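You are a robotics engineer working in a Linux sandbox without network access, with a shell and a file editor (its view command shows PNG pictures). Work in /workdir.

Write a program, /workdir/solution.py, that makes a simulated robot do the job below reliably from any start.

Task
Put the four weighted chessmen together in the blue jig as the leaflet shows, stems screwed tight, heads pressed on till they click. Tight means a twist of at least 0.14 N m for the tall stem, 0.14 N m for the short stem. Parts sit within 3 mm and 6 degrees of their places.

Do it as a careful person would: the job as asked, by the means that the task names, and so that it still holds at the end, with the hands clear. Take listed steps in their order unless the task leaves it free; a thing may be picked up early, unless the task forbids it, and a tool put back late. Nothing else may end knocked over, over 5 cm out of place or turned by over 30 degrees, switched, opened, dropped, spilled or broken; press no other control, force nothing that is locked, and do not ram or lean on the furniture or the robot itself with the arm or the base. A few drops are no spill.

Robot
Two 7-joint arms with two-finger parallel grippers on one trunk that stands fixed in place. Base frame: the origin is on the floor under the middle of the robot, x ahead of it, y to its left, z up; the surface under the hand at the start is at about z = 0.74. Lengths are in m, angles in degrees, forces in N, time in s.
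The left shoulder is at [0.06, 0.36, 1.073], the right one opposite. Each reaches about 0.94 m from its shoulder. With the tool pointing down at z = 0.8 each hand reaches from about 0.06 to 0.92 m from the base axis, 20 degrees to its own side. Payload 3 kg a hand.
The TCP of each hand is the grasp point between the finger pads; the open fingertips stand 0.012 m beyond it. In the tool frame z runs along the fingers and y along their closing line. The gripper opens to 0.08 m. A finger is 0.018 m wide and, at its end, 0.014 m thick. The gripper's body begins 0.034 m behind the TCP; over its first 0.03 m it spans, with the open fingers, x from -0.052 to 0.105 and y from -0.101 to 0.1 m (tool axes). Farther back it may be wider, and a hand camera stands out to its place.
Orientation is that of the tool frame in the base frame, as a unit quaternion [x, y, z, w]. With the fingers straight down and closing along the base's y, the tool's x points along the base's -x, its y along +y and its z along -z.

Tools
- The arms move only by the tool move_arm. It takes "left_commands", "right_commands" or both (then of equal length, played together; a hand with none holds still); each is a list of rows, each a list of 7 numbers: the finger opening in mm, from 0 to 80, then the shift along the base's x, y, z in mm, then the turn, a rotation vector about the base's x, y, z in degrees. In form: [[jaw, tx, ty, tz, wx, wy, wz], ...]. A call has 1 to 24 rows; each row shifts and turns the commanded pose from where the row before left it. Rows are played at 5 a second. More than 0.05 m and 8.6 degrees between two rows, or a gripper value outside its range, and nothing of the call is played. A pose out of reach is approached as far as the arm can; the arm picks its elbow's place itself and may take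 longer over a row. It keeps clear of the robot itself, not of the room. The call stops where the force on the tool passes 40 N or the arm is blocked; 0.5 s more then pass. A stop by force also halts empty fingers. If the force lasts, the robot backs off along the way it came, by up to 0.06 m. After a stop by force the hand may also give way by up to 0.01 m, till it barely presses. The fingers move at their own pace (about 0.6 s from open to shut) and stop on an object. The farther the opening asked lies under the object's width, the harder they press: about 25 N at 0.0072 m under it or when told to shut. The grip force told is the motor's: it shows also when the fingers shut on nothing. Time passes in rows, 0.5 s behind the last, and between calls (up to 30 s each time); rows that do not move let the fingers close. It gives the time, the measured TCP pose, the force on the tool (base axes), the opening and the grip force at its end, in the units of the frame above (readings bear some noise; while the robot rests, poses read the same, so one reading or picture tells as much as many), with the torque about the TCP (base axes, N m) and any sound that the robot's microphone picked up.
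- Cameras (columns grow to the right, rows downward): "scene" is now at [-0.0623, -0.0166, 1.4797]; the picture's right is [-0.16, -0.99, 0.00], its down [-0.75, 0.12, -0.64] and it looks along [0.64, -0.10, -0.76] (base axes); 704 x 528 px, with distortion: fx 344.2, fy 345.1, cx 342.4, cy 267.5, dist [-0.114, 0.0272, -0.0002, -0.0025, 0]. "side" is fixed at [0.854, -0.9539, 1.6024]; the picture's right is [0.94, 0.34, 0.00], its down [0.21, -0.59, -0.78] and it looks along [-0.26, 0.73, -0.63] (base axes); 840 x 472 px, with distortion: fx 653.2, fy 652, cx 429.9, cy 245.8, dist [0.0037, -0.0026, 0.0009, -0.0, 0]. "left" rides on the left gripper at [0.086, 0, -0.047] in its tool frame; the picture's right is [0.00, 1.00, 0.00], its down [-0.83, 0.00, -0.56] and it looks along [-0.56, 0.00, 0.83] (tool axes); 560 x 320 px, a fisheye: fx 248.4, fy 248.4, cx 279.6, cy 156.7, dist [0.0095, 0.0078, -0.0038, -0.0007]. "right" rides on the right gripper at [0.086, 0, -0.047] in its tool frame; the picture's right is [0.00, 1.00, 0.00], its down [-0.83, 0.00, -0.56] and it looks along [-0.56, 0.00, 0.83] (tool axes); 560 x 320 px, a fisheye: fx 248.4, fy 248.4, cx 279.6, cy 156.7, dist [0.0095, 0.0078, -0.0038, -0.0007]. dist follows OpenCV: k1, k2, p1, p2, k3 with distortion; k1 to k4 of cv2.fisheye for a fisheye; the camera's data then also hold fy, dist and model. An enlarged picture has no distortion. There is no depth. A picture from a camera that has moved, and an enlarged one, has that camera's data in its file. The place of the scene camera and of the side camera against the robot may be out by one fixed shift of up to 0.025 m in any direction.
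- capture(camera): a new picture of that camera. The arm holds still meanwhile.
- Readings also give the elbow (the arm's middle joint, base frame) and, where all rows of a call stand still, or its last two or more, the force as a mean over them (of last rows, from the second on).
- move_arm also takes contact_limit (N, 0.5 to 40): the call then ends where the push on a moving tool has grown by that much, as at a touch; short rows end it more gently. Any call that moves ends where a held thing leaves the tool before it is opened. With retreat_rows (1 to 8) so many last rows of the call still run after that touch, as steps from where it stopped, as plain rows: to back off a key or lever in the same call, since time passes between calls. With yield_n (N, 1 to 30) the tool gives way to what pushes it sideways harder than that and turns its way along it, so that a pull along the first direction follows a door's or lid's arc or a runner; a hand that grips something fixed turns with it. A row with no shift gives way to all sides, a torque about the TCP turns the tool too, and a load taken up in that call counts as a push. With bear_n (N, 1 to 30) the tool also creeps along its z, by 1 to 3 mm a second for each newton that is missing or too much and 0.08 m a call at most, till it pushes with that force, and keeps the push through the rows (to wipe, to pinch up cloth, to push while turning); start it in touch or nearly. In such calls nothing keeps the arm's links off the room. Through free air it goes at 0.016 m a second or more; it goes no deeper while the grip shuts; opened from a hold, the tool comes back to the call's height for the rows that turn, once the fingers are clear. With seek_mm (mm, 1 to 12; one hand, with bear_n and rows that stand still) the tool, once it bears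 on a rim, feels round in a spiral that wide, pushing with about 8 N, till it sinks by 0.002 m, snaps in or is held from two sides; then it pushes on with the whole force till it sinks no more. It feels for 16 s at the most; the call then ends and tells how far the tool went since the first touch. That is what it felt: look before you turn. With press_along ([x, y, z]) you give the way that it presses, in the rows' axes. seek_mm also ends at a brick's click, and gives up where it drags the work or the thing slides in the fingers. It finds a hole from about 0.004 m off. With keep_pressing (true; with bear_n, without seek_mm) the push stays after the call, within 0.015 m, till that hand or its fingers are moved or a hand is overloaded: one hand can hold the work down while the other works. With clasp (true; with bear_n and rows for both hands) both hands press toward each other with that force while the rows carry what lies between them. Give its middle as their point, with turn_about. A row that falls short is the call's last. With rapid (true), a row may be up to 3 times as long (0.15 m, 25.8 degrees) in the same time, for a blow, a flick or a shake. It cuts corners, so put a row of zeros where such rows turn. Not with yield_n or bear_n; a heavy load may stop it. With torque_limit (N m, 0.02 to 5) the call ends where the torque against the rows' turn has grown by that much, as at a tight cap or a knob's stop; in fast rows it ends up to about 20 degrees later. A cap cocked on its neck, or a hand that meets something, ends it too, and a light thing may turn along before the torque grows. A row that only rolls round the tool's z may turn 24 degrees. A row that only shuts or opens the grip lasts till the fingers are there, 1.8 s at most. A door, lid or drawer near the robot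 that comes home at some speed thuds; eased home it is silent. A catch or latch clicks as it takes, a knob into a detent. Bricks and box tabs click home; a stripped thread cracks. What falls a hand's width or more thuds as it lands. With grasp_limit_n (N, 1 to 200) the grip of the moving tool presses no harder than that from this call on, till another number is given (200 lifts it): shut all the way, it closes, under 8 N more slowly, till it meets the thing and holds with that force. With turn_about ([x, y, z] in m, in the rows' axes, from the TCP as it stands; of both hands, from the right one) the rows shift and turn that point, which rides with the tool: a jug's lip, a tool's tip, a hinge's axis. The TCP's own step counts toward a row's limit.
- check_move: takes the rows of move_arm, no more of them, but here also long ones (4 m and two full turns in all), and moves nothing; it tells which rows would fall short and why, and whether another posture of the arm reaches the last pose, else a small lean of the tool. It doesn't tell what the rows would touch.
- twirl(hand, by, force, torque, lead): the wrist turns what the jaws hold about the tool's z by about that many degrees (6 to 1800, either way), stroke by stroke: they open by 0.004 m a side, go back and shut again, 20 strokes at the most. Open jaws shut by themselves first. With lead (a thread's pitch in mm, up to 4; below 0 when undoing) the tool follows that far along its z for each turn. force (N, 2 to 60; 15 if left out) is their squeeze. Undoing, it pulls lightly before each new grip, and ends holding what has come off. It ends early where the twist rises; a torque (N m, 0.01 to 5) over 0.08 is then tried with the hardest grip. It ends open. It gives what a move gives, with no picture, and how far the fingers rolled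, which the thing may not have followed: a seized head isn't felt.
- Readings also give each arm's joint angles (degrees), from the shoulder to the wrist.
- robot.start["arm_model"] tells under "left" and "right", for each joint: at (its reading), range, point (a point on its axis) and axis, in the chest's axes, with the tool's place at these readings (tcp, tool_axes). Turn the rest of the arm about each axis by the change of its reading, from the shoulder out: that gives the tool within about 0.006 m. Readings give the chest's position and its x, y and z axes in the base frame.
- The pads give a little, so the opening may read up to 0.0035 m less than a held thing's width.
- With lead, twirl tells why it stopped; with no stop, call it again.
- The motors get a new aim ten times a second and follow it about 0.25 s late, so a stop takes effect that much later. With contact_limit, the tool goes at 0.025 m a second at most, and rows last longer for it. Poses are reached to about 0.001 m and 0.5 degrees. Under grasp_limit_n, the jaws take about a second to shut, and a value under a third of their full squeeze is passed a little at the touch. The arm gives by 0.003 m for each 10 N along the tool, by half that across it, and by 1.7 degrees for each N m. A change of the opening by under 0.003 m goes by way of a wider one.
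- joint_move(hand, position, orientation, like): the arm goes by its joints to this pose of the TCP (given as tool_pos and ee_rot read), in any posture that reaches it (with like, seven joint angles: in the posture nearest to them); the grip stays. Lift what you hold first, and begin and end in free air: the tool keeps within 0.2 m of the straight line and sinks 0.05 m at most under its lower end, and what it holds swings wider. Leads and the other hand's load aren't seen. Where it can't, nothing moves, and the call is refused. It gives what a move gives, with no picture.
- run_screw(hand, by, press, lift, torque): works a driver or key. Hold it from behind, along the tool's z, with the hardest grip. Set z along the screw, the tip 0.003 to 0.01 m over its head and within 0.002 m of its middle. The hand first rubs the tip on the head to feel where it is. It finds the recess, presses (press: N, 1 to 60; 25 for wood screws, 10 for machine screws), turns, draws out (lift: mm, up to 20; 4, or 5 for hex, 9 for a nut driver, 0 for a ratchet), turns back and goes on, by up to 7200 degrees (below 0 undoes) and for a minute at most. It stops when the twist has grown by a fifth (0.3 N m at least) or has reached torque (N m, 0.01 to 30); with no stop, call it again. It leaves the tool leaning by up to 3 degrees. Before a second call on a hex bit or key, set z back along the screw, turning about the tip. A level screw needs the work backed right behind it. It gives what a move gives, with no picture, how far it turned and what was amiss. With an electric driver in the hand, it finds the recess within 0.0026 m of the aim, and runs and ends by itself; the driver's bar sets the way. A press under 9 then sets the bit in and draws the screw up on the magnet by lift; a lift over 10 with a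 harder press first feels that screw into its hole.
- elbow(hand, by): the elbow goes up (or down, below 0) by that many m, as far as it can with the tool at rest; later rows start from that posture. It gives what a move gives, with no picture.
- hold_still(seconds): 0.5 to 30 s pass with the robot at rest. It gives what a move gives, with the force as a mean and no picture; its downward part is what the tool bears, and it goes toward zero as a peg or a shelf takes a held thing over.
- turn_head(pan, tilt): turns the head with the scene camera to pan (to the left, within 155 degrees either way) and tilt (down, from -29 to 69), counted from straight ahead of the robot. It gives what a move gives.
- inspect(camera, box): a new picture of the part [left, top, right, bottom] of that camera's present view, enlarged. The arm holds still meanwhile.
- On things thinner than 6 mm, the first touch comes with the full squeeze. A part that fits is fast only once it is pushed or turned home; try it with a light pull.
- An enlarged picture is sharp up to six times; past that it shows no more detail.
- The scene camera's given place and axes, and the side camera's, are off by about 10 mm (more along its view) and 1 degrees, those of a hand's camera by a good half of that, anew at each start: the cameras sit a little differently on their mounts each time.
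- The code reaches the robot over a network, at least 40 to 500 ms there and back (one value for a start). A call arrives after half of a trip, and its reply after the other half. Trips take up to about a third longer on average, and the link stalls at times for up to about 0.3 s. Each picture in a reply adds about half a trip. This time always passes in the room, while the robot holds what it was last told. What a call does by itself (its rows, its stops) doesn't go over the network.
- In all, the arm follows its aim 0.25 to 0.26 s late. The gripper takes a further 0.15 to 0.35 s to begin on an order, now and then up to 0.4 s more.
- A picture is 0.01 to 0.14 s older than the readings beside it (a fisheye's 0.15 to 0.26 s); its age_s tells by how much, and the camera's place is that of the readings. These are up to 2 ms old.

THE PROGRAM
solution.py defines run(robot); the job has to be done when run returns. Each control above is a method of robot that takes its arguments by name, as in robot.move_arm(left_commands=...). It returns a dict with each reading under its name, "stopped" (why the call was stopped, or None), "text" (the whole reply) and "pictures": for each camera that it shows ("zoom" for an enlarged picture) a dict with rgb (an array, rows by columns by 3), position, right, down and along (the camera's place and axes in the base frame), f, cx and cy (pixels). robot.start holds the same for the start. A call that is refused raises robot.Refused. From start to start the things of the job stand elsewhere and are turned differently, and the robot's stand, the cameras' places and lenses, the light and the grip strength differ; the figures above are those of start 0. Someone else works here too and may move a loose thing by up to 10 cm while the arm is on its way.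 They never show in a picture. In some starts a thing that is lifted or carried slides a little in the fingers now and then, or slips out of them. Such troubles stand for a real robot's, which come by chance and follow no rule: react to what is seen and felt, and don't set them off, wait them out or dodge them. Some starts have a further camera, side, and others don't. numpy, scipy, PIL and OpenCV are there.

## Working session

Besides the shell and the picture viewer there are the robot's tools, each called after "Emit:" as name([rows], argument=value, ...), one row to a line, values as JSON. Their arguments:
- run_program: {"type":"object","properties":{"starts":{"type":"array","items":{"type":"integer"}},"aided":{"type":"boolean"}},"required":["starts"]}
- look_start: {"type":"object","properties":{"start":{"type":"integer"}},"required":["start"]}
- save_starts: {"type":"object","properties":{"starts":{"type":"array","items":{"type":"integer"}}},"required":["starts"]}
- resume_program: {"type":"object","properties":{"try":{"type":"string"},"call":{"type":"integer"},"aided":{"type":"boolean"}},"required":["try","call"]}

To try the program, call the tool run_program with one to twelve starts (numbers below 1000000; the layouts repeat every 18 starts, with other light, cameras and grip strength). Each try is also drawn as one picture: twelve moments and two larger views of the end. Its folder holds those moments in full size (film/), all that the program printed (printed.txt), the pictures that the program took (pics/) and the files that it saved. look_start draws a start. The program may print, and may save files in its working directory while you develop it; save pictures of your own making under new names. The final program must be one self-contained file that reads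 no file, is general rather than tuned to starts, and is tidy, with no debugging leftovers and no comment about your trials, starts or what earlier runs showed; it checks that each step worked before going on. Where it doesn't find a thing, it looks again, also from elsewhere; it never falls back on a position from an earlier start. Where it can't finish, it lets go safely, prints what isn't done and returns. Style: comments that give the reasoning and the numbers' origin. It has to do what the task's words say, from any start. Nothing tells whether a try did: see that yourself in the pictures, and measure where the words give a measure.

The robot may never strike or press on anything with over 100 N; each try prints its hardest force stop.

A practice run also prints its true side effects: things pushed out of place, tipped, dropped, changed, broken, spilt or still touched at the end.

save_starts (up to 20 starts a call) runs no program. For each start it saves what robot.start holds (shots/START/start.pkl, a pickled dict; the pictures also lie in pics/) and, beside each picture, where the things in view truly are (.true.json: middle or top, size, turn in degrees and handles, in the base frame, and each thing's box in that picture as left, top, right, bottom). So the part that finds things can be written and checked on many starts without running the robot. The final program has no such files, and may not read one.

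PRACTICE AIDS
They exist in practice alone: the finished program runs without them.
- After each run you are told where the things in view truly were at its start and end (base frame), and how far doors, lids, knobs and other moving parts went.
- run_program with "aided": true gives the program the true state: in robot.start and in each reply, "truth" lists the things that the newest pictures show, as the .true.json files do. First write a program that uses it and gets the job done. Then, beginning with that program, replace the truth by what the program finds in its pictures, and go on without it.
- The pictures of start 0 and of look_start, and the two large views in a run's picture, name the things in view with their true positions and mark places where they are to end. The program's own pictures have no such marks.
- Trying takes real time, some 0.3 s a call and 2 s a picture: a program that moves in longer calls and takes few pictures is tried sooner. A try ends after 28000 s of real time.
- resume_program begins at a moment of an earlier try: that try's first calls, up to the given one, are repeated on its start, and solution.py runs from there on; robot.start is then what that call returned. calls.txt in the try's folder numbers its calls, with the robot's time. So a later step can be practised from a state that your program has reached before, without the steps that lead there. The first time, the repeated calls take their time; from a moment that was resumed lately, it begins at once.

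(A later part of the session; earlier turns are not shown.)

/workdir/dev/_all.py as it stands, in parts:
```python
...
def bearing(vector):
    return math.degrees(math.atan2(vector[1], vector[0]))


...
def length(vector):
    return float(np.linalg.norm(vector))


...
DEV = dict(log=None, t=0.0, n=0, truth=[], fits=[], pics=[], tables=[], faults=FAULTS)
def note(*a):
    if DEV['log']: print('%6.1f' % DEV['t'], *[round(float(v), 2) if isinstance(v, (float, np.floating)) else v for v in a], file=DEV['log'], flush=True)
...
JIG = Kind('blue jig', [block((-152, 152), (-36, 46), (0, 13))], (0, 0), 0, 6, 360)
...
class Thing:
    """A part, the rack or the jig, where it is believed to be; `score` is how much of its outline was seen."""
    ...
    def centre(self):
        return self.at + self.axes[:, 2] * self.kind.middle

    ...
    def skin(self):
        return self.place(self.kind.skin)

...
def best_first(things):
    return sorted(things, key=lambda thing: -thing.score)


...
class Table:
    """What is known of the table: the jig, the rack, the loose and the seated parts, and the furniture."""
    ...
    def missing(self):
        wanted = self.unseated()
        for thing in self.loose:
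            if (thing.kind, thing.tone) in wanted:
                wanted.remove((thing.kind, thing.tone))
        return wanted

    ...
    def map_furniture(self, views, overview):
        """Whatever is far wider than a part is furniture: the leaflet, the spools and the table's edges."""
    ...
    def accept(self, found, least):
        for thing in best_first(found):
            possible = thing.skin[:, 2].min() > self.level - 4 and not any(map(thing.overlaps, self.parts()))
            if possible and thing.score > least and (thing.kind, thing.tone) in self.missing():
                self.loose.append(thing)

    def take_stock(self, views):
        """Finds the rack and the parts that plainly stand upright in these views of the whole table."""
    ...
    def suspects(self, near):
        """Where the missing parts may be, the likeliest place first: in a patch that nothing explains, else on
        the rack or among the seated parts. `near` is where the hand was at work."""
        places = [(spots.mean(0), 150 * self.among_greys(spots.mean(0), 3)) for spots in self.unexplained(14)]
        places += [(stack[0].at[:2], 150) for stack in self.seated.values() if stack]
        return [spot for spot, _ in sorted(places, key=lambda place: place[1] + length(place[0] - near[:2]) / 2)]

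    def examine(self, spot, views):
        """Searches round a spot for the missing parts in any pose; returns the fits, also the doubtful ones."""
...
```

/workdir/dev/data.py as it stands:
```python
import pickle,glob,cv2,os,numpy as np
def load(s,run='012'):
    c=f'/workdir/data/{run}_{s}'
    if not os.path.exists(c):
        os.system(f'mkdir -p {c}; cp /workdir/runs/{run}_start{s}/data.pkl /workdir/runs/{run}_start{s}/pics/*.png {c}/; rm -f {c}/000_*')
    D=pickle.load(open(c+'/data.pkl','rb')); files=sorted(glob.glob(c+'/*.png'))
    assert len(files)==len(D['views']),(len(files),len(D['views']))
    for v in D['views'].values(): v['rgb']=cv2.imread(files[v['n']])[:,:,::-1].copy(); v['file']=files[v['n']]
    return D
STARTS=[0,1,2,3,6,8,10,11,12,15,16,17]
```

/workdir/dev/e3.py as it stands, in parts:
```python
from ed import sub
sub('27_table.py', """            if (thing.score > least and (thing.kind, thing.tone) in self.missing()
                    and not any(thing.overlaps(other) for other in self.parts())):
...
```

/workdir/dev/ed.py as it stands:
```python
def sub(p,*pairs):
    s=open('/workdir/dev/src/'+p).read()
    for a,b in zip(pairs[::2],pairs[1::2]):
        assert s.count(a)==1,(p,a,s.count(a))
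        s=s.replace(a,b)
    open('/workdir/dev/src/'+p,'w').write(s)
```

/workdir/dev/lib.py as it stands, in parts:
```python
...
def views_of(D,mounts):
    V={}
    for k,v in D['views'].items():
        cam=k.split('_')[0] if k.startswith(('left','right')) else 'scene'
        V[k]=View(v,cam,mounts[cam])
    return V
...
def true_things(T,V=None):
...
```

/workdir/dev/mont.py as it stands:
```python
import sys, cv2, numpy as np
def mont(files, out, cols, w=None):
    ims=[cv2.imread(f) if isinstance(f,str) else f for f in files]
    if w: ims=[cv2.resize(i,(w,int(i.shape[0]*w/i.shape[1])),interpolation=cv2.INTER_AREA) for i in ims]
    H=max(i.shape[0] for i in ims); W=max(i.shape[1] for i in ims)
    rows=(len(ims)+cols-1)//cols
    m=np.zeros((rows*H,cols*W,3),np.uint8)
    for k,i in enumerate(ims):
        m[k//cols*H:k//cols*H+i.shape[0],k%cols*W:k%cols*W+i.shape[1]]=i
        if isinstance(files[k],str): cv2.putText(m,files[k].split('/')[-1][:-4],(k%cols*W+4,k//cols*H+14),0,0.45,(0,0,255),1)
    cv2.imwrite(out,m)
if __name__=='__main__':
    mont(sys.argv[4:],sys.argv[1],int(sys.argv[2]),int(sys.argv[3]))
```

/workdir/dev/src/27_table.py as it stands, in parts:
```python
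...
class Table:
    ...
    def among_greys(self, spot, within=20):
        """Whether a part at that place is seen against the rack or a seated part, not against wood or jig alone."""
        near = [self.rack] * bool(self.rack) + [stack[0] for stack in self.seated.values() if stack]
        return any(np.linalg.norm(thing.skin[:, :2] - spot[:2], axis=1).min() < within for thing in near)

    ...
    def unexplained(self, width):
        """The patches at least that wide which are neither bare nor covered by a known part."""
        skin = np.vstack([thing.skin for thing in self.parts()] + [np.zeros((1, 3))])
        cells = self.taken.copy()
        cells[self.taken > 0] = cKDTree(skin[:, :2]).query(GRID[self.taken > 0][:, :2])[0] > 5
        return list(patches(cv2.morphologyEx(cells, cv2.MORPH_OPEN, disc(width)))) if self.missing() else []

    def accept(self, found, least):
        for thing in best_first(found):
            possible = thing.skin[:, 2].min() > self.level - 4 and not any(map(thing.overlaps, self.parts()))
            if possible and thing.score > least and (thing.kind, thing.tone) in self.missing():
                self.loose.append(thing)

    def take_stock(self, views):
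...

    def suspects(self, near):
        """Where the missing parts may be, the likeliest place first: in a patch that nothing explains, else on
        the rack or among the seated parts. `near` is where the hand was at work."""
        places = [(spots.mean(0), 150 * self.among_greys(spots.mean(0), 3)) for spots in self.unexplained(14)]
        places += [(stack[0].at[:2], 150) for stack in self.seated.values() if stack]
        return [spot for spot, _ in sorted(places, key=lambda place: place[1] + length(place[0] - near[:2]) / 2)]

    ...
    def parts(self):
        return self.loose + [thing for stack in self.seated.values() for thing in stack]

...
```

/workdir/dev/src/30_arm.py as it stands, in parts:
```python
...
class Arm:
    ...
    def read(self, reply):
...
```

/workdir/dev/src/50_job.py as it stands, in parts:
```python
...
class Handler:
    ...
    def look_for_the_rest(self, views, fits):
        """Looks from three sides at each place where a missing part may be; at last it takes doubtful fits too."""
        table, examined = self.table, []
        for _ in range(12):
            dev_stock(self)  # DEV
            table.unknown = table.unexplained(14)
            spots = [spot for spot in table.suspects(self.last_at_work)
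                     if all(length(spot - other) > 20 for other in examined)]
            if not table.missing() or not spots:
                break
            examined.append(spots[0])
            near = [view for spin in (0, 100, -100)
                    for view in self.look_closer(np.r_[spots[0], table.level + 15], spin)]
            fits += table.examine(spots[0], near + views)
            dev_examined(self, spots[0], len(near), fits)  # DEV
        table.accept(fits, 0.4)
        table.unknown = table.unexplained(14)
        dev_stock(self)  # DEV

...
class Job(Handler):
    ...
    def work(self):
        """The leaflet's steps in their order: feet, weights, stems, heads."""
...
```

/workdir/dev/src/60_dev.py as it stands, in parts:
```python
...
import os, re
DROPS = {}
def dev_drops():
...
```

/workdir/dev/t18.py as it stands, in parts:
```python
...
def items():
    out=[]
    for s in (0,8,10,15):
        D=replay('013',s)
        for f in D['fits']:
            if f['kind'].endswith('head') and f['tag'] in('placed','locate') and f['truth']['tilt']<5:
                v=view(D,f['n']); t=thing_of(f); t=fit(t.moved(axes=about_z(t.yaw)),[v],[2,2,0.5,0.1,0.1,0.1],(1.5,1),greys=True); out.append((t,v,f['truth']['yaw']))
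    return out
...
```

```bash
cd /workdir/dev/src; sed -n 261,500p 50_job.py
```

```text
                if hand.holds() and not hand.heard_snap:
                    self.put_away(hand)
                hand.let_go(max(hand.jaw or hand.opening + 14, 38))
                hand.go_to_height(max(hand.at[2], 930), 20)


# ---------------------------------------------------------------------------------------------------------
# Putting the chessmen together

# By role: how high above its home a part's underside may first meet what is below it (the pocket's rim, the
# stud's top, the peg's top), and how high it rests before it is fastened (the thread's and the snap's start).
FIRST_MEETS = {'foot': 5, 'weight': 20, 'stem': 12, 'head': 8}
RESTS_AT = {'foot': 0, 'weight': 0, 'stem': 6, 'head': 5.8}
HEIGHT_TOLERANCE = 2.3  # what touch or one picture can tell, and less than the 3 that the task allows

# In N m. One reading of the wrist's torque is true to about 0.025, a mean of three to 0.015.
ASKED_TWIST = 0.14
TWIRL_TWIST, PROVEN_TWIST, PROOF_TWIST = ASKED_TWIST + 0.03, ASKED_TWIST + 0.05, ASKED_TWIST + 0.09
PITCH = 2.0  # of the stud's thread, counted in a picture
COLLAR_WIDTH = 22.0


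class Job(Handler):
    def __init__(self, robot):
        super().__init__(robot)
        self.brought_home = False  # whether the present step's part has been over its place
        self.flaws = []

    def insert(self, hand, home):
        """Lowers the held part into its place, feeling round for it where it lands on an edge."""
        role = home.kind.role

        def spare_height():
            return hand.part().at[2] - home.at[2] - RESTS_AT[role]

        for spiral in (3, 5):
            pose = self.carry(hand, home, True)
            if abs(pose[4]) > 4:
                raise Trouble(f'the {home} has swung in the fingers')
            self.brought_home = True
            hand.descend(pose + [0, 0, FIRST_MEETS[role] + 4, 0, 0], hand.held.at)
            dev_fault(self, 'above', hand, home)  # DEV
            hand.touch_down(spare_height() + 3)
            note('touched at', spare_height(), (hand.part().at - home.at)[:2])  # DEV
            if spare_height() > HEIGHT_TOLERANCE:
                hand.play([np.zeros(6)] * 2, bear_n=6, seek_mm=spiral)
                hand.check_grip()
                note('sought to', spare_height(), (hand.part().at - home.at)[:2])  # DEV
            if spare_height() > HEIGHT_TOLERANCE and not hand.heard_snap:
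                self.look_in_hand(hand)
            if spare_height() < HEIGHT_TOLERANCE or hand.heard_snap:
                return
        raise Trouble(f'the {home} does not go into its place')

    def screw_tight(self, hand, home):
        """Starts the thread under a light push, runs the stem down, and proves the twist by the wrist's reading."""
        if hand.held:
            hand.play([np.r_[0, 0, 0, 0, 0, -12]] * int(np.clip((hand.clockwise_range() - 15) / 12, 1, 10)), bear_n=4)
        twist = 0.0
        # The 6 of thread take three turns.
        for _ in range(5):
            self.take_collar(hand, home)
            hand.read(self.robot.twirl(hand=hand.side, by=720, lead=PITCH, torque=TWIRL_TWIST))
            if 'twist' in hand.text:
                self.take_collar(hand, home)
                twist = max(twist, self.wring(hand))
                if twist > PROVEN_TWIST:
                    return
        # A weak grip slips before the proof has its margin.
        if twist < ASKED_TWIST + 0.01:
            raise Trouble(f'the {home} does not come tight')

    def take_collar(self, hand, home):
        """Shuts the fingers on the stem's collar, which is wider than the shaft and so slips later.

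        The collar stays in the pads' middle: their upper edge would catch under it and lift the chessman."""
        collar = np.r_[home.at + UP * (home.kind.height - 5), hand.middle_yaw(home.at) + 40, 0]
        hand.let_go(COLLAR_WIDTH + 16)
        hand.go_to_height(collar[2], 10, contact_limit=8)
        hand.follow(np.linspace(hand.pose, collar, 3)[1:])
        hand.settle(collar)
        hand.set_jaw(0)
        if not COLLAR_WIDTH - 5 < hand.opening < COLLAR_WIDTH + 3:
            raise Trouble(f'the fingers did not find the collar of the {home}')

    def wring(self, hand):
        """Turns on by single degrees and returns the highest twist, as a mean of three readings.

        A degree adds about 0.12 N m, once the foot has turned through its play of up to 6."""
        unloaded, twists = np.mean([hand.twist() for _ in range(4)]), []
        for _ in range(12):
            stopped = hand.play([np.r_[0, 0, 0, 0, 0, -1]] + [np.zeros(6)] * 3)
            twists.append(hand.torque[2] - unloaded)
            if stopped or twists[-1] > PROOF_TWIST:
                break
        twists += [hand.twist() - unloaded for _ in range(3)]
        note('twist', np.convolve(twists, np.ones(3) / 3, 'valid').max(), np.round(100 * np.array(twists)).astype(int))  # DEV
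        return np.convolve(twists, np.ones(3) / 3, 'valid').max()

    def press_on(self, hand, home):
        """Presses the head on until it clicks, harder and feeling round if it doesn't at first."""
        for push in (dict(bear_n=15), dict(bear_n=25, seek_mm=3)):
            hand.play([np.zeros(6)] * 10, **push)
            note('pressed to', hand.part().at[2] - home.at[2], hand.heard_snap)  # DEV
            if hand.heard_snap:
                return
        self.look_in_hand(hand)
        if hand.part().at[2] - home.at[2] > RESTS_AT['head'] - HEIGHT_TOLERANCE:
            raise Trouble(f'the {home} does not click')

    def sightings(self, home):
        """The part as it is seen on its place, with the picture, from one side after the other."""
        hand = next((hand for hand in self.hands if not hand.parked and length(hand.at[:2] - home.at[:2]) < 20),
                    self.nearer_hand(home.at))
        role, middle = home.kind.role, hand.middle_yaw(home.at)
        yaw = np.clip(hand.pose[3], middle - 120, middle + 120)
        for spin in (0, 90, 180):
            _, view = self.look_at(home, Grip(hand, home, middle + wrap(yaw + spin - middle, 270), 0))
            slack = [0.5, 0.5, 2, 0.3, 0.3, 5 if role == 'foot' else 0.1]
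            found = max((fit(home.moved(home.at + UP * height), [view], slack, greys=True)
                         for height in range(0, FIRST_MEETS[role] + 1, 5)), key=lambda thing: thing.score)
            dev_fit('at home', home, found, view)  # DEV
            # What lies below a missing part shares a third of its outline at most.
            if found.score > 0.45 and tone_fits(found, [view]):
                yield hand, found, view

    def take_up_again(self, home):
        """After a trouble, the hand to go on with if the part was left resting on its place, else None."""
        hand, found, _ = next(self.sightings(home) if self.brought_home else iter(()), (None, None, None))
        self.brought_home = False
        if found and found.at[2] - home.at[2] < RESTS_AT[home.kind.role] + HEIGHT_TOLERANCE:
            for grip in grips(Room(self.table), hand, found, 0)[:1]:
                self.table.loose = [part for part in self.table.loose if not part.overlaps(found)]
                self.brought_home, hand.grip = True, grip
                if home.kind.role == 'head':
                    self.table.loose.append(found)
                    self.grasp(found, grip)
                return hand
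        self.survey([found] if found else [])
        return None

    def install(self, name, stage):
        """Puts a part in its place, fastens it, and checks in a picture that it is down."""
        home = self.table.home(name, stage)
        hand = self.take_up_again(home) if self.in_doubt else None
        if hand is None:
            hand = self.fetch(home)
            self.insert(hand, home)
            dev_fault(self, 'inserted', hand, home)  # DEV
        if home.kind.role == 'stem':
            self.screw_tight(hand, home)
        elif home.kind.role == 'head':
            self.press_on(hand, home)
        hand.leave(hand.grip.opening)
        if not any(abs(found.at[2] - home.at[2]) < HEIGHT_TOLERANCE for _, found, _ in self.sightings(home)):
            raise Trouble(f'the {home} is not seen down on its place')
        self.table.seated[name].append(home)
        self.brought_home = False

    def straighten(self, name):
        """Turns a head, which stays free to turn on its peg, till its marks face as in the leaflet."""
        home = self.table.home(name, 3)
        for _ in range(4):
            turned = ((hand, read_turn(found, view)) for hand, found, view in self.sightings(home))
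            hand, head = next((seen for seen in turned if seen[1]), (None, None))
            if head is None:
                raise Trouble(f'the turn of the {home} cannot be seen')
            error = wrap(home.yaw - head.yaw, home.kind.period or 360)
            note('turn error', error, DEV['marks'])  # DEV
            if abs(error) < 3:
                return
            grip = Grip(hand, head, hand.middle_yaw(home.at) - error / 2, 0)
            self.close_on(head, grip)
            hand.follow(np.linspace(hand.pose, hand.pose + [0, 0, 0, error, 0], 3)[1:])
            hand.leave(grip.opening)
        raise Trouble(f'the {home} does not stay turned as in the leaflet')

    def persist(self, step, *arguments):
        """Tries a step up to eight times."""
        for tries_left in range(7, -1, -1):
            try:
                if tries_left < 7:
                    self.free_hands()
                return step(*arguments)
            except (Trouble, self.robot.Refused) as trouble:
                note('TROUBLE', arguments, trouble)  # DEV
                self.in_doubt = True
                if not tries_left:
                    raise
                print(f'Trying again: {trouble}.')

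    def last_look(self):
        """With both hands clear, checks from the head that all four still stand."""
        overview = self.look_from_head()[1]
        for name, (*_, head) in self.table.seated.items():
            view = self.cameras.enlarge(overview, head.centre + block(*[(-45, 45)] * 3))
            found = fit(head, [view], [2, 2, 2, 1, 1, 0.1], greys=True)
            dev_fit('final', head, found, view)  # DEV
            if found.score < 0.3:
                self.flaws.append(f'the {name} is no longer seen standing in its pocket')

    def work(self):
        """The leaflet's steps in their order: feet, weights, stems, heads."""
        self.persist(self.survey)
        for stage, name in itertools.product(range(4), CHESSMEN):
            self.persist(self.install, name, stage)
            if stage == 3:
                try:
                    self.persist(self.straighten, name)
                except Trouble as trouble:
                    self.flaws.append(str(trouble))
                    self.free_hands()
        self.persist(self.last_look)

    def stand_clear(self):
        with contextlib.suppress(Trouble, self.robot.Refused):
            self.free_hands()
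            self.use(None)

    def report(self):
        if not self.table:
            return 'Not done: nothing is put together.'
        undone = [f'the {tone} {kind.name} is not in its place' for kind, tone in self.table.unseated()] + self.flaws
        return f'Not done: {"; ".join(undone)}.' if undone else 'All four chessmen stand finished in the jig.'


def run(robot):
    dev_start(robot)  # DEV
    job = Job(robot)
    try:
        job.work()
    except (Trouble, robot.Refused) as trouble:
        print(f'Giving up: {trouble}.')
    except Exception:  # DEV
        dev_crash()  # DEV
    finally:
        job.stand_clear()
        print(job.report())
    dev_end()  # DEV
```

```bash
cd /workdir/dev; cat t7.py; echo -----; cat lib.py; echo -----; cat rp.py; echo -----; cat t31.py; echo ----; cat showlog.sh; ls /workdir/data /workdir/data/012 /workdir/runs | head -60
```

```text
from lib import *
import time,pickle
np.set_printoptions(suppress=True,precision=2,linewidth=200)
cal=pickle.load(open('/workdir/data/cal012.pkl','rb'))
ims=[]
for s in (map(int,sys.argv[1:]) if sys.argv[1:] else STARTS):
    D=load(s); at,ax,mounts=cal[s][:3]; V=views_of(D,mounts); T=true_things(D['truth'],V)
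    use=[v for k,v in V.items() if k.startswith('tile') or k[-5:-1]=='_sur' or k=='scene']
    t=time.time(); W=Table(Thing(JIG,'blue',at,ax)); W.map_furniture(use,V['scene']); t1=time.time()-t
    up,fa=W.take_stock(use)
    print(s,'%.1f %.1fs'%(t1,time.time()-t),len(W.furniture),'rack',W.rack and (W.rack.at.round(),round(W.rack.yaw),round(W.rack.score,2)),'missing',[(k.name,t) for k,t in W.missing()])
    line=[]
    for t in T:
        m=[f for f in W.loose if f.kind is t.kind and f.tone==t.tone and length((f.centre-t.centre)[:2])<12]
        rivals=[f for f in up+fa if (f.kind is not t.kind or f.tone!=t.tone) and length((f.centre-t.centre)[:2])<25]
        r=max([f.score for f in rivals],default=0)
        if not m: print('   MISS',t,t.at,[(str(f),round(f.score,2),round(f.tilt)) for f in up+fa if length((f.centre-t.centre)[:2])<25])
        elif m[0].score<0.6 or m[0].score-r<0.15 or length((m[0].at-t.at)[:2])>2.5 or m[0].tilt>3: print('   weak',t,t.at,m[0].at-t.at,round(m[0].score,2),'rival',round(r,2),'tilt',round(m[0].tilt),t.true_tilt,round(bearing(m[0].axes[:,2])))
    far=[f for f in up+fa if min(length((f.centre-t.centre)[:2]) for t in T)>25]
    print('   best ghost',[(str(f),f.at.round(),round(f.score,2)) for f in sorted(far,key=lambda f:-f.score)[:1]])
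    im=np.zeros(GRID.shape[:2]+(3,),np.uint8); im[...,0]=W.built_over*120
    P=W.obstacles(); P=P[np.argsort(P[:,2])]; ij=((P[:,:2]-GRID[0,0,:2])/CELL).round().astype(int); ok=(ij>=0).all(1)&(ij<im.shape[:2]).all(1)
    im[ij[ok,0],ij[ok,1],1]=np.clip(80+(P[ok,2]-740)*2,0,255); ims.append(im[::-1,::-1].copy())
mont(ims,'../pics/a.png',3,640)
-----
import glob,sys
src=''.join(open(f).read() for f in sorted(glob.glob('/workdir/dev/src/*.py')))
open('/workdir/dev/_all.py','w').write(src)
sys.path.insert(0,'/workdir/dev')
from _all import *
from data import load,STARTS
from mont import mont
def draw(view,things,scale=1,crop=None,color=(0,255,0)):
    im=cv2.resize(view.lens['rgb'][:,:,::-1],None,fx=scale,fy=scale,interpolation=cv2.INTER_CUBIC).copy()
    for t in things:
        if not view.shows(t.centre): continue
        for u in (view.project(outline_of(t,view)[0])+0.5)*scale-0.5: cv2.circle(im,(int(round(u[0])),int(round(u[1]))),0 if scale<3 else 1,color,-1)
    if crop is not None:
        c=(view.project(crop[0])*scale).astype(int); h=int(crop[1]*view.sharpness(crop[0])*scale)
        im=cv2.getRectSubPix(im,(2*h,2*h),(float(c[0]),float(c[1])))
    return im
def views_of(D,mounts):
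    V={}
    for k,v in D['views'].items():
        cam=k.split('_')[0] if k.startswith(('left','right')) else 'scene'
        V[k]=View(v,cam,mounts[cam])
    return V
KINDS={k.name:k for k in (LARGE_FOOT,SMALL_FOOT,LARGE_WEIGHT,SMALL_WEIGHT,TALL_STEM,SHORT_STEM,KING,QUEEN,BISHOP,ROOK)}
def true_things(T,V=None):
    out=[]
    for t in T:
        k=KINDS[t['name'].replace('steel ','')]
        th=Thing(k,'steel',[t['centre'][0]*1000,t['centre'][1]*1000,t['foot_top_z'][0]*1000],about_z(t['yaw'])); th.true_tilt=t['tilt']
        if k.role!='weight' and V is not None:
            b=np.nanmedian([v.sample('black',th.centre[None])[0] for v in V.values()]); th.tone='white' if b>95 else 'black'
        out.append(th)
    return out
-----
from lib import *
import pickle,glob,os
def replay(run,s):
    d=f'/workdir/data/{run}/{s}'; D=pickle.load(open(d+'/data.pkl','rb'))
    files=[f for f in sorted(glob.glob(d+'/pics/*.png'),key=lambda f:int(os.path.basename(f).split('_')[0])) if not os.path.basename(f).startswith('000_')]
    assert len(files)==len(D['pics']),(len(files),len(D['pics']))
    D['files']=files
    if 'mounts' not in D:
        m={c:np.zeros(6) for c in ('scene','left','right')}; D['mounts']=m
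        n=next(i for i,p in enumerate(D['pics']) if i>12 and p['camera']=='scene')
        V=[view(D,i+1) for i in range(n)]; V=[v for i,v in enumerate(V) if i<9 or v.lens.get('model')=='fisheye']
        j=calibrate(spot_jig(V[0],740),V[1:],m); D['jig']=(j.at,j.axes); pickle.dump(D,open(d+'/data.pkl','wb'))
    return D
def view(D,n):
    p=dict(D['pics'][n-1]); p['rgb']=cv2.imread(D['files'][n-1])[:,:,::-1].copy(); return View(p,p['camera'],D['mounts'][p['camera']])
def thing_of(f,which='found'): return Thing(KINDS[f['kind']],f['tone'],*f[which][:2])
-----
from rp import *
import time
def table_from(d):
    W=Table(Thing(JIG,'blue',*d['jig'])); W.rack=d['rack'] and Thing(RACK,'steel',*d['rack']); W.built_over=d['built']; W.furniture=d['furn']
    W.loose=[Thing(KINDS[k],t,a,x) for k,t,a,x in d['loose']]
    for name,c in d['seated'].items(): W.seated[name]=[W.home(name,i) for i in range(c)]
    return W
if __name__=='__main__':
  ims=[]
  for s,spot,ns,ti in (('5',(623,82),(93,105,117),3),('17',(538,87),(122,134,68),4)):
    D=replay('014',s); W=table_from(D['tables'][ti]); print([(k.name,t) for k,t in W.missing()])
    V=[view(D,n) for n in ns]; t=time.time(); F=W.examine(np.array(spot,float),V); print(time.time()-t)
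    for f in best_first(F): print('  ',f,f.place(UP*17),round(f.tilt),round(f.score,2))
    ims+=[cv2.resize(draw(v,best_first(F)[:1],1,(np.r_[spot,755],50)),(300,300)) for v in V]
  mont(ims,'/workdir/pics/a.png',3)
----
grep -v '^left\|^right_\|^chest\|^head\|^time' $1 | sed "s/'size': \[[^]]*\], //; s/, 'box.*//; s/the commanded pose now lies on the row's line, as far along as the tool got//; s/the force on the tool changed by as much as was asked/contact/; s/'name': //; s/'centre': //; s/'foot_top_z': //" | cut -c1-260
/workdir/data:
012_0
012_1
012_10
012_11
012_12
012_15
012_16
012_17
012_2
012_3
012_6
012_8
013
014
cal012.pkl
tables.pkl

/workdir/runs:
002_start0
003_start0
004_start0
005_start0
006_start0
007_start0
008_start0
008_start1
008_start2
009_start0
010_start0
011_start0
012_start0
012_start1
012_start10
012_start11
012_start12
012_start15
012_start16
012_start17
012_start2
012_start3
012_start6
012_start8
013_start0
013_start10
013_start15
013_start8
014_start1
014_start12
014_start16
014_start17
014_start2
014_start4
014_start5
014_start8
015_start8ls: cannot access '/workdir/data/012': No such file or directory
```

```bash
cd /workdir/dev; cat mock.py; cat /tmp/m1.txt /tmp/m2.txt | cut -c1-200 | tail -30
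```

```text
from lib import *
import _all,pickle,time
TB=pickle.load(open('/workdir/data/tables.pkl','rb'))
def table_of(s):
    d=TB[s]; W=Table(Thing(JIG,'blue',*d['jig'])); W.rack=Thing(RACK,'steel',*d['rack']); W.built_over=d['built']; W.furniture=d['furn']
    W.loose=[Thing(KINDS[k],t,a,x) for k,t,a,x in d['loose']]; return W
class Mock:
    def __init__(s,start):
        s.start=start; s.state={k:v for k,v in start.items() if k.startswith(('left_','right_'))}; s.t=0; s.arms={h:Arm(s,h) for h in ('left','right')}; s.bad=0
    def put(s,h,at,axes):
        s.state[h+'_tool_pos']=at/1000; s.state[h+'_ee_rot']=Rotation.from_matrix(axes).as_quat()
        q=s.arms[h].posture(np.r_[at,yaw_of(axes),lean_of(axes[2])],bend=28,spare_roll=0)
        if q is None: s.bad+=1; print('   unreachable',h,at,yaw_of(axes),lean_of(axes[2]))
        else: s.state[h+'_joint angles']=q
    def reply(s): return dict(s.state,stopped=None,text='',time_s=s.t)
    def move_arm(s,left_commands=None,right_commands=None,**k):
        h='left' if left_commands else 'right'; at=np.array(s.state[h+'_tool_pos'])*1000; axes=Rotation.from_quat(s.state[h+'_ee_rot']).as_matrix()
        for r in left_commands or right_commands:
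            assert length(r[1:4])<=50 and (length(r[4:])<=8.6 or length(r[4:6])<1e-6),r
            at=at+r[1:4]; axes=turn(r[4:])@axes; s.t+=0.2
        s.t+=0.8; s.state[h+'_opening']=(r[0] or s.width)/1000; s.put(h,at,axes); return s.reply()
    def joint_move(s,hand,position,orientation,like): s.put(hand,np.array(position)*1000,Rotation.from_quat(orientation).as_matrix()); s.t+=3; return s.reply()
    def hold_still(s,seconds): s.t+=seconds; return s.reply()
class MJ(Job):
    def check_unmoved(s,*a): pass
    def look_in_hand(s,h): return False
    def locate(s,part,grip):
        hand=grip.hand; s.look_at(part,grip)
        if hand.at[2]-grip.pose[2]>105 and s.verbose: print('    high look',part,(hand.at[2]-grip.pose[2]).round())
        return s.table.grounded(part)
    def grasp(s,part,grip):
        s.robot.width=grip.width-1; super().grasp(part,grip)
    def set_down(s,hand,target):
        super().set_down(hand,target); p=s.table.loose[-1]; grip=hand.grip; s.relays+=1
        if s.verbose: print('  relay',p,hand.side,grip.pose,'cost',round(grip.cost),'->',hand.pose,p.at,round(p.tilt))
Hand.look=lambda s,t=None:(None,None)
def job_of(s,verbose=True):
    R=Mock(pickle.load(open(f'/workdir/shots/{s}/start.pkl','rb'))); J=MJ(R); J.table=table_of(s); J.cameras.capture=lambda c:None; J.use(None); J.verbose=verbose; J.relays=0
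    return J
def one(J,name,stage):
    home=J.table.home(name,stage)
    h=J.fetch(home); g=h.grip; pose=J.carry(h,home,True); h.descend(pose); h.let_go(g.opening)
    h.go_to_height(h.at[2]+30); m=h.middle_yaw(home.at)
    for spin in (0,90,180): J.look_at(home,Grip(h,home,m+wrap(np.clip(pose[3]-m,-120,120)+spin,270),0))
    J.table.seated[name].append(home)
    return h.side[0]+str(round(g.cost))
def go(s):
    J=job_of(s); t=time.process_time(); print('start',s); costs=[]
    for stage in range(4):
        for name in CHESSMEN:
            try: costs.append(one(J,name,stage))
            except Trouble as e: print('  TROUBLE',name,stage,e); J.table.seated[name].append(J.table.home(name,stage)); [setattr(h,'held',None) for h in J.hands]
    print('  ',' '.join(costs),'sim',round(J.robot.t),'cpu',round(time.process_time()-t),flush=True)
if __name__=='__main__':
    for s in (map(int,sys.argv[1:]) if sys.argv[1:] else STARTS): go(s)
   r0 r35 l0 l0 r0 r0 r50 l0 r0 r0 r0 r0 r0 r0 r0 l10 sim 614 cpu 106
start 2
  relay black small foot left [794.5 142.3 760.5 293.    0. ] cost 36 -> [432.  120.  798.5 -60.    0. ] [432.  120.  741.3] 0
  relay steel large weight left [830.8  44.9 757.3 345.   16. ] cost 157 -> [742.  144.5 796.3 -15.   15.9] [744.  144.  741.3] 0
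    high look black queen head 111.0
  relay white king head right [811.4 -48.2 766.3  17.4   8. ] cost 111 -> [576.3 168.1 804.3  15.    7.9] [576.  168.  741.3] 0
   r0 l0 l0 l0 r49 r63 l0 l0 r0 r0 r4 r0 r34 r0 r0 r10 sim 569 cpu 127
start 3
  relay steel large weight left [839.6 157.7 757.6 330.   16. ] cost 126 -> [742.2 193.  796.5 -30.   16. ] [744.  192.  741.6] 0
  relay black rook head right [650.1 -84.4 760.3  -0.8 -22. ] cost 133 -> [ 433.1 -120.   798.3    0.   -22. ] [ 432.  -120.   741.6] 0
    high look white king head 112.0
   r0 l0 l0 l0 l0 l113 l0 l0 r0 r0 r0 r0 r0 r0 r29 r0 sim 533 cpu 133
start 10
  relay white king head left [600.6 -56.1 774.1 219.    0. ] cost 0 -> [ 432.  -48.  804. -135.   -0.] [432.  -48.  741.1] 0
   l15 l0 l0 l0 l151 l0 l457 r30 r0 r0 r0 r0 l0 l0 l0 l0 sim 519 cpu 104
start 11
   r150 l0 l0 l21 l0 l0 l0 l0 r0 r0 r0 r0 r0 r0 r0 l56 sim 503 cpu 84
start 12
  relay steel small weight left [866.5 288.8 756.8  -0.    8. ] cost 108 -> [767.  264.  795.8  -0.    8. ] [768.  264.  741.7] 0
  relay black tall stem right [ 927.8 -230.3  794.2   15.    40. ] cost 294 -> [ 766.8 -336.3  832.2   15.    39.9] [ 768.  -336.   741.7] 0
  relay black rook head left [858.5 107.  768.5 200.8 -22. ] cost 266 -> [ 526.9   -0.3  798.4 -165.   -22. ] [528.    0.  741.7] 0
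    high look white king head 112.0
  relay white king head right [767.1 -42.  766.7 153.9   0. ] cost 96 -> [528.   72.  804.6 150.   -0. ] [528.   72.  741.7] 0
   l9 l0 l0 l0 l0 l0 l0 l0 r11 r26 r0 l24 l0 l0 r0 l0 sim 591 cpu 151
start 15
  relay black small foot left [659.9 264.7 760.2 275.3   0. ] cost 0 -> [480.  168.  798.1 -90.   -0. ] [480. 168. 741.] 0
  relay black rook head left [749.3 112.8 760.  288.2   0. ] cost 7 -> [552.  144.  797.9 -75.   -0. ] [552. 144. 741.] 0
  relay black queen head left [797.1  -5.3 757.   -5.2  16. ] cost 147 -> [ 693.4  129.7  795.8 -200.    14.1] [720.  120.  750.9] 82
  relay black queen head left [694.8 129.2 757.8 340.   26. ] cost 156 -> [720.6 123.5 806.1  80.  -56. ] [720. 120. 741.] 0
   r0 r0 l0 l0 r0 l0 l0 l0 r0 r0 r0 r0 r0 r0 l0 l0 sim 617 cpu 114
```

```bash
cd /workdir/dev; cat > build.py <<'E'
import glob,sys,re
files=sorted(glob.glob('/workdir/dev/src/*.py'))
if 'final' in sys.argv: files=[f for f in files if not f.endswith('_dev.py')]
src=''.join(open(f).read() for f in files)
if 'final' in sys.argv:
    src=''.join(l for l in src.splitlines(True) if not l.rstrip().endswith('# DEV'))
    assert 'DEV' not in src and 'dev_' not in src and 'note(' not in src
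open('/workdir/solution.py','w').write(src)
compile(src,'solution.py','exec'); print(len(src.splitlines()),'lines')
E
cat > t7.py <<'E'
from lib import *
import time,pickle
np.set_printoptions(suppress=True,precision=2,linewidth=200)
cal=pickle.load(open('/workdir/data/cal012.pkl','rb'))
for s in (map(int,sys.argv[1:]) if sys.argv[1:] else STARTS):
    D=load(s); at,ax,mounts=cal[s][:3]; V=views_of(D,mounts); T=true_things(D['truth'],V)
    use=[v for k,v in V.items() if k.startswith('tile') or k[-5:-1]=='_sur' or k=='scene']
    t=time.time(); W=Table(Thing(JIG,'blue',at,ax)); W.map_furniture(use,V['scene']); t1=time.time()-t
    fits=W.take_stock(use)
    print(s,'%.1f %.1fs'%(t1,time.time()-t),'rack',W.rack and round(W.rack.score,2),'missing',[(k.name,t) for k,t in W.missing()],'suspects',[p.round() for p in W.suspects(np.array([600.,0,740]))])
    ex=[]
    for _ in range(4):
        sp=[p for p in W.suspects(np.array([600.,0,740])) if all(length(p-o)>20 for o in ex)]
        if not W.missing() or not sp: break
        t=time.time(); ex.append(sp[0]); fits+=W.examine(sp[0],use); print('   examined',sp[0],'%.0fs'%(time.time()-t),[(k.name,t) for k,t in W.missing()])
    W.accept(fits,0.4)
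    for t in T:
        m=[f for f in W.loose if f.kind is t.kind and f.tone==t.tone and length((f.centre-t.centre)[:2])<12]
        rivals=[f for f in fits if (f.kind is not t.kind or f.tone!=t.tone) and length((f.centre-t.centre)[:2])<25]
        r=max([f.score for f in rivals],default=0)
        if not m: print('   MISS',t,t.at,[(str(f),round(f.score,2),round(f.tilt)) for f in fits if length((f.centre-t.centre)[:2])<25])
        elif m[0].score<0.63 or m[0].score-r<0.15 or length((m[0].at-t.at)[:2])>2.5 or m[0].tilt>3: print('   weak',t,t.at,m[0].at-t.at,round(m[0].score,2),'rival',round(r,2),'tilt',round(m[0].tilt),t.true_tilt,round(bearing(m[0].axes[:,2])))
    sys.stdout.flush()
E
export OMP_NUM_THREADS=1; python3 build.py; (timeout 550 python3 t7.py 0 1 2 3 6 8 > /tmp/a.txt 2>&1 &); sleep 2; timeout 550 python3 t7.py 10 11 12 15 16 17 > /tmp/b.txt 2>&1; cat /tmp/a.txt /tmp/b.txt
```

```text
1968 lines
0 1.5 17.6s rack 0.77 missing [] suspects []
1 1.5 15.1s rack 0.75 missing [] suspects []
2 1.1 15.6s rack 0.79 missing [] suspects []
   weak black small foot [796. 142. 740.] [-1.48  0.26  1.35] 0.62 rival 0.24 tilt 0 0 11
   weak black rook head [661. 114. 740.] [-0.5  -0.29  1.32] 0.61 rival 0.29 tilt 0 0 -170
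3 1.1 16.1s rack 0.75 missing [] suspects []
   weak black rook head [649. -85. 740.] [-0.05  0.62  1.56] 0.61 rival 0.21 tilt 0 0 95
6 1.5 20.9s rack 0.79 missing [('queen head', 'black')] suspects [array([609.,  12.]), array([609., -66.]), array([610.,  86.]), array([596., 168.]), array([859.,  12.]), array([855., -51.]), array([863.,  78.]), array([ 854., -109.]), array([ 852., -137.]), array([867., 144.]), array([873., 209.]), array([756.,  22.]), array([756., -35.]), array([755.,  79.]), array([755., 135.]), array([ 909., -427.]), array([ 937., -404.]), array([ 894., -466.]), array([ 895., -517.]), array([922., 531.]), array([954., 512.]), array([905., 568.]), array([ 827., -638.]), array([903., 615.])]
   examined [608.61  12.13] 5s [('queen head', 'black')]
   examined [609.12 -66.02] 5s [('queen head', 'black')]
   examined [610.  86.] 4s [('queen head', 'black')]
   examined [595.54 168.02] 5s []
   weak black large foot [598. 323. 740.] [ 0.1  -0.53  1.33] 0.63 rival 0.36 tilt 0 0 73
   weak black queen head [581. 172. 740.] [ 0.54 -0.67  1.44] 0.63 rival 0.42 tilt 1 0 -120
   weak black rook head [ 560. -148.  740.] [ 0.82 -1.18  1.31] 0.61 rival 0.26 tilt 0 0 175
10 1.5 18.3s rack 0.8 missing [] suspects []
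   weak black rook head [706. 216. 740.] [-0.23 -0.32  1.1 ] 0.61 rival 0.23 tilt 0 0 -132
11 1.3 16.3s rack 0.77 missing [] suspects []
12 1.1 12.8s rack 0.43 missing [] suspects []
15 1.2 17.2s rack 0.73 missing [('queen head', 'black')] suspects [array([778.,  -9.]), array([854.,  50.]), array([731., -23.]), array([869., 340.]), array([732., -80.]), array([850., 407.]), array([758., -83.]), array([ 734., -137.]), array([ 760., -140.]), array([ 736., -195.]), array([ 761., -196.]), array([ 902., -590.]), array([ 866., -612.]), array([ 847., -652.])]
   examined [778.22  -8.73] 5s []
   weak black queen head [785.  -5. 733.] [-16.14   2.22  17.84] 0.75 rival 0.28 tilt 82 82 -5
16 1.5 19.3s rack 0.73 missing [('queen head', 'black')] suspects [array([557., -36.]), array([ 557., -180.]), array([ 681., -209.]), array([ 689., -239.]), array([ 557., -258.]), array([696., -85.]), array([875., 332.]), array([720., -82.]), array([851., 378.]), array([ 696., -139.]), array([ 721., -139.]), array([853., 425.]), array([ 721., -196.]), array([ 721., -253.]), array([ 901., -594.]), array([ 864., -617.]), array([ 846., -658.])]
   examined [556.54 -36.09] 5s [('queen head', 'black')]
   examined [ 557.44 -179.83] 5s [('queen head', 'black')]
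   examined [ 681.35 -208.71] 2s []
   weak black queen head [ 675. -216.  730.] [15.63 -1.52 20.58] 0.72 rival 0.33 tilt 82 81 177
17 1.3 15.8s rack 0.76 missing [('rook head', 'black')] suspects [array([513.,  34.]), array([840.,  11.]), array([ 834., -102.]), array([ 832., -130.]), array([852., 232.]), array([702.,  -6.]), array([698.,  46.]), array([702., -63.]), array([ 702., -119.]), array([ 884., -406.]), array([ 858., -425.]), array([ 845., -461.]), array([ 843., -511.]), array([906., 509.]), array([872., 530.]), array([854., 568.]), array([851., 614.]), array([ 823., -638.])]
   examined [513.21  34.21] 4s [('rook head', 'black')]
   examined [840.  11.] 1s [('rook head', 'black')]
   examined [ 834. -102.] 2s [('rook head', 'black')]
   examined [ 832. -130.] 2s [('rook head', 'black')]
   weak black rook head [513.  35. 740.] [ 0.63 -0.81  1.69] 0.56 rival 0.26 tilt 0 0 107
```

```bash
cd /workdir; cat /tmp/a.txt | tail -8 | cut -c1-250; for s in 1 2 4 5 8 12 16 17; do echo -n "$s: "; grep -h 'END cpu' data/014/$s/log.txt; done; for s in 1 2 4 5 8 12 16 17; do echo -n "$s: "; grep -c '  \. ' data/014/$s/log.txt; done
```

```text
   weak black rook head [ 560. -148.  740.] [ 0.82 -1.18  1.31] 0.61 rival 0.26 tilt 0 0 175
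8 1.3 16.2s rack 0.72 missing [('bishop head', 'white')] suspects [array([557.,  12.]), array([ 558., -127.]), array([ 558., -215.]), array([849., -39.]), array([850.,  28.]), array([ 846., -105.]), array([852.,  93.]), array([ 845., -243.]), array([
   examined [556.92  12.22] 3s [('bishop head', 'white')]
   examined [ 557.58 -126.86] 3s [('bishop head', 'white')]
   examined [ 557.63 -215.  ] 3s [('bishop head', 'white')]
   examined [848.52 -39.18] 1s [('bishop head', 'white')]
   weak white bishop head [ 725. -111.  748.] [-0.35 -0.3   1.13] 0.55 rival 0.28 tilt 0 0 -146
   weak black rook head [ 509. -157.  740.] [-0.41 -1.09  1.13] 0.62 rival 0.28 tilt 0 0 147
1: 2039.8 END cpu 178.81 pictures 232
2: 2617.0 END cpu 628.0 pictures 378
4: 2277.6 END cpu 490.05 pictures 376
5: 1383.9 END cpu 508.94 pictures 280
8: 2685.8 END cpu 569.96 pictures 370
12: 2121.7 END cpu 221.4 pictures 254
16: 2720.5 END cpu 689.67 pictures 411
17: 1088.1 END cpu 407.11 pictures 221
1: 908
2: 890
4: 908
5: 516
8: 870
12: 971
16: 1026
17: 391
```

```bash
cd /workdir/dev; cat ed.py; python3 - <<'E'
from ed import sub
sub('27_table.py','''    def suspects(self, near):
        """Where the missing parts may be, the likeliest place first: in a patch that nothing explains, else on
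        the rack or among the seated parts. `near` is where the hand was at work."""
        places = [(spots.mean(0), 150 * self.among_greys(spots.mean(0), 3)) for spots in self.unexplained(14)]
        places += [(stack[0].at[:2], 150) for stack in self.seated.values() if stack]
''','''    def suspects(self, fits, near):
        """Where the missing parts may be, the likeliest place first: at a doubtful fit, in a patch that nothing
        explains, else on the rack or among the seated parts. `near` is where the hand was at work."""
        places = [(thing.centre[:2], -1000 * thing.score) for thing in fits if self.may_be(thing, 0.45)]
        places += [(spots.mean(0), 150 * self.among_greys(spots.mean(0), 3)) for spots in self.unexplained(14)]
        places += [(stack[0].at[:2], 150) for stack in self.seated.values() if stack]
''','''    def accept(self, found, least):
        for thing in best_first(found):
            possible = thing.skin[:, 2].min() > self.level - 4 and not any(map(thing.overlaps, self.parts()))
            if possible and thing.score > least and (thing.kind, thing.tone) in self.missing():
                self.loose.append(thing)
''','''    def may_be(self, thing, least):
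        """Whether a fit scores at least so much, is of a missing part, and lies where there is room for it."""
        return (thing.score > least and (thing.kind, thing.tone) in self.missing()
                and thing.skin[:, 2].min() > self.level - 4 and not any(map(thing.overlaps, self.parts())))

    def accept(self, found, least):
        for thing in best_first(found):
            if self.may_be(thing, least):
                self.loose.append(thing)
''')
sub('50_job.py','table.suspects(self.last_at_work)','table.suspects(fits, self.last_at_work)')
E
sed -i 's/W.suspects(np/W.suspects(fits,np/g' t7.py; OMP_NUM_THREADS=1 timeout 300 python3 t7.py 6 17 | cut -c1-200
```

```text
def sub(p,*pairs):
    s=open('/workdir/dev/src/'+p).read()
    for a,b in zip(pairs[::2],pairs[1::2]):
        assert s.count(a)==1,(p,a,s.count(a))
        s=s.replace(a,b)
    open('/workdir/dev/src/'+p,'w').write(s)
6 1.5 18.4s rack 0.79 missing [('queen head', 'black')] suspects [array([581., 171.]), array([609.,  12.]), array([609., -66.]), array([610.,  86.]), array([596., 168.]), array([859.,  12.]), array([8
   examined [581.49 171.22] 5s []
   weak black large foot [598. 323. 740.] [ 0.1  -0.53  1.33] 0.63 rival 0.36 tilt 0 0 73
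   weak black queen head [581. 172. 740.] [ 0.6  -0.65  1.44] 0.61 rival 0.42 tilt 1 0 -120
   weak black rook head [ 560. -148.  740.] [ 0.82 -1.18  1.31] 0.61 rival 0.26 tilt 0 0 175
17 1.2 15.7s rack 0.76 missing [('rook head', 'black')] suspects [array([514.,  34.]), array([513.,  34.]), array([840.,  11.]), array([ 834., -102.]), array([ 832., -130.]), array([852., 232.]), arra
   examined [513.63  34.2 ] 4s [('rook head', 'black')]
   examined [840.  11.] 1s [('rook head', 'black')]
   examined [ 834. -102.] 3s [('rook head', 'black')]
   examined [ 832. -130.] 2s [('rook head', 'black')]
   weak black rook head [513.  35. 740.] [ 0.63 -0.81  1.69] 0.56 rival 0.26 tilt 0 0 107
```

```bash
cd /workdir/dev; python3 - <<'E'
from ed import sub
sub('60_dev.py',"DROPS = {}","DROPS = {3: ('foot', 'weight'), 7: ('foot', 'weight'), 9: ('foot', 'weight'), 13: ('foot', 'weight'), 6: ('stem', 'head'), 11: ('stem', 'head'), 14: ('stem', 'head')}")
E
python3 build.py; cp -r src src_v3; (while true; do free -m | awk '/Mem/{print strftime("%H:%M"), $3}' ; sleep 120; done > /tmp/mem.txt 2>&1 &) ; python3 -c "import pyflakes" 2>&1; python3 -m pyflakes ../solution.py 2>&1 | head
```

```text
1973 lines
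Traceback (most recent call last):
  File "<string>", line 1, in <module>
    import pyflakes
ModuleNotFoundError: No module named 'pyflakes'
python3.13: No module named pyflakes
```

Emit:
run_program(starts=[3,7,9,13,6,11,14,18,26,33], aided=true)

```text
start 3: the simulator could not run this start; take another

start 7: the simulator could not run this start; take another

start 9: the simulator could not run this start; take another

start 13: the simulator could not run this start; take another

start 6: the simulator could not run this start; take another

start 11: the simulator could not run this start; take another

start 14: the simulator could not run this start; take another

start 18: the simulator could not run this start; take another

start 26: the simulator could not run this start; take another

start 33: the simulator could not run this start; take another
```

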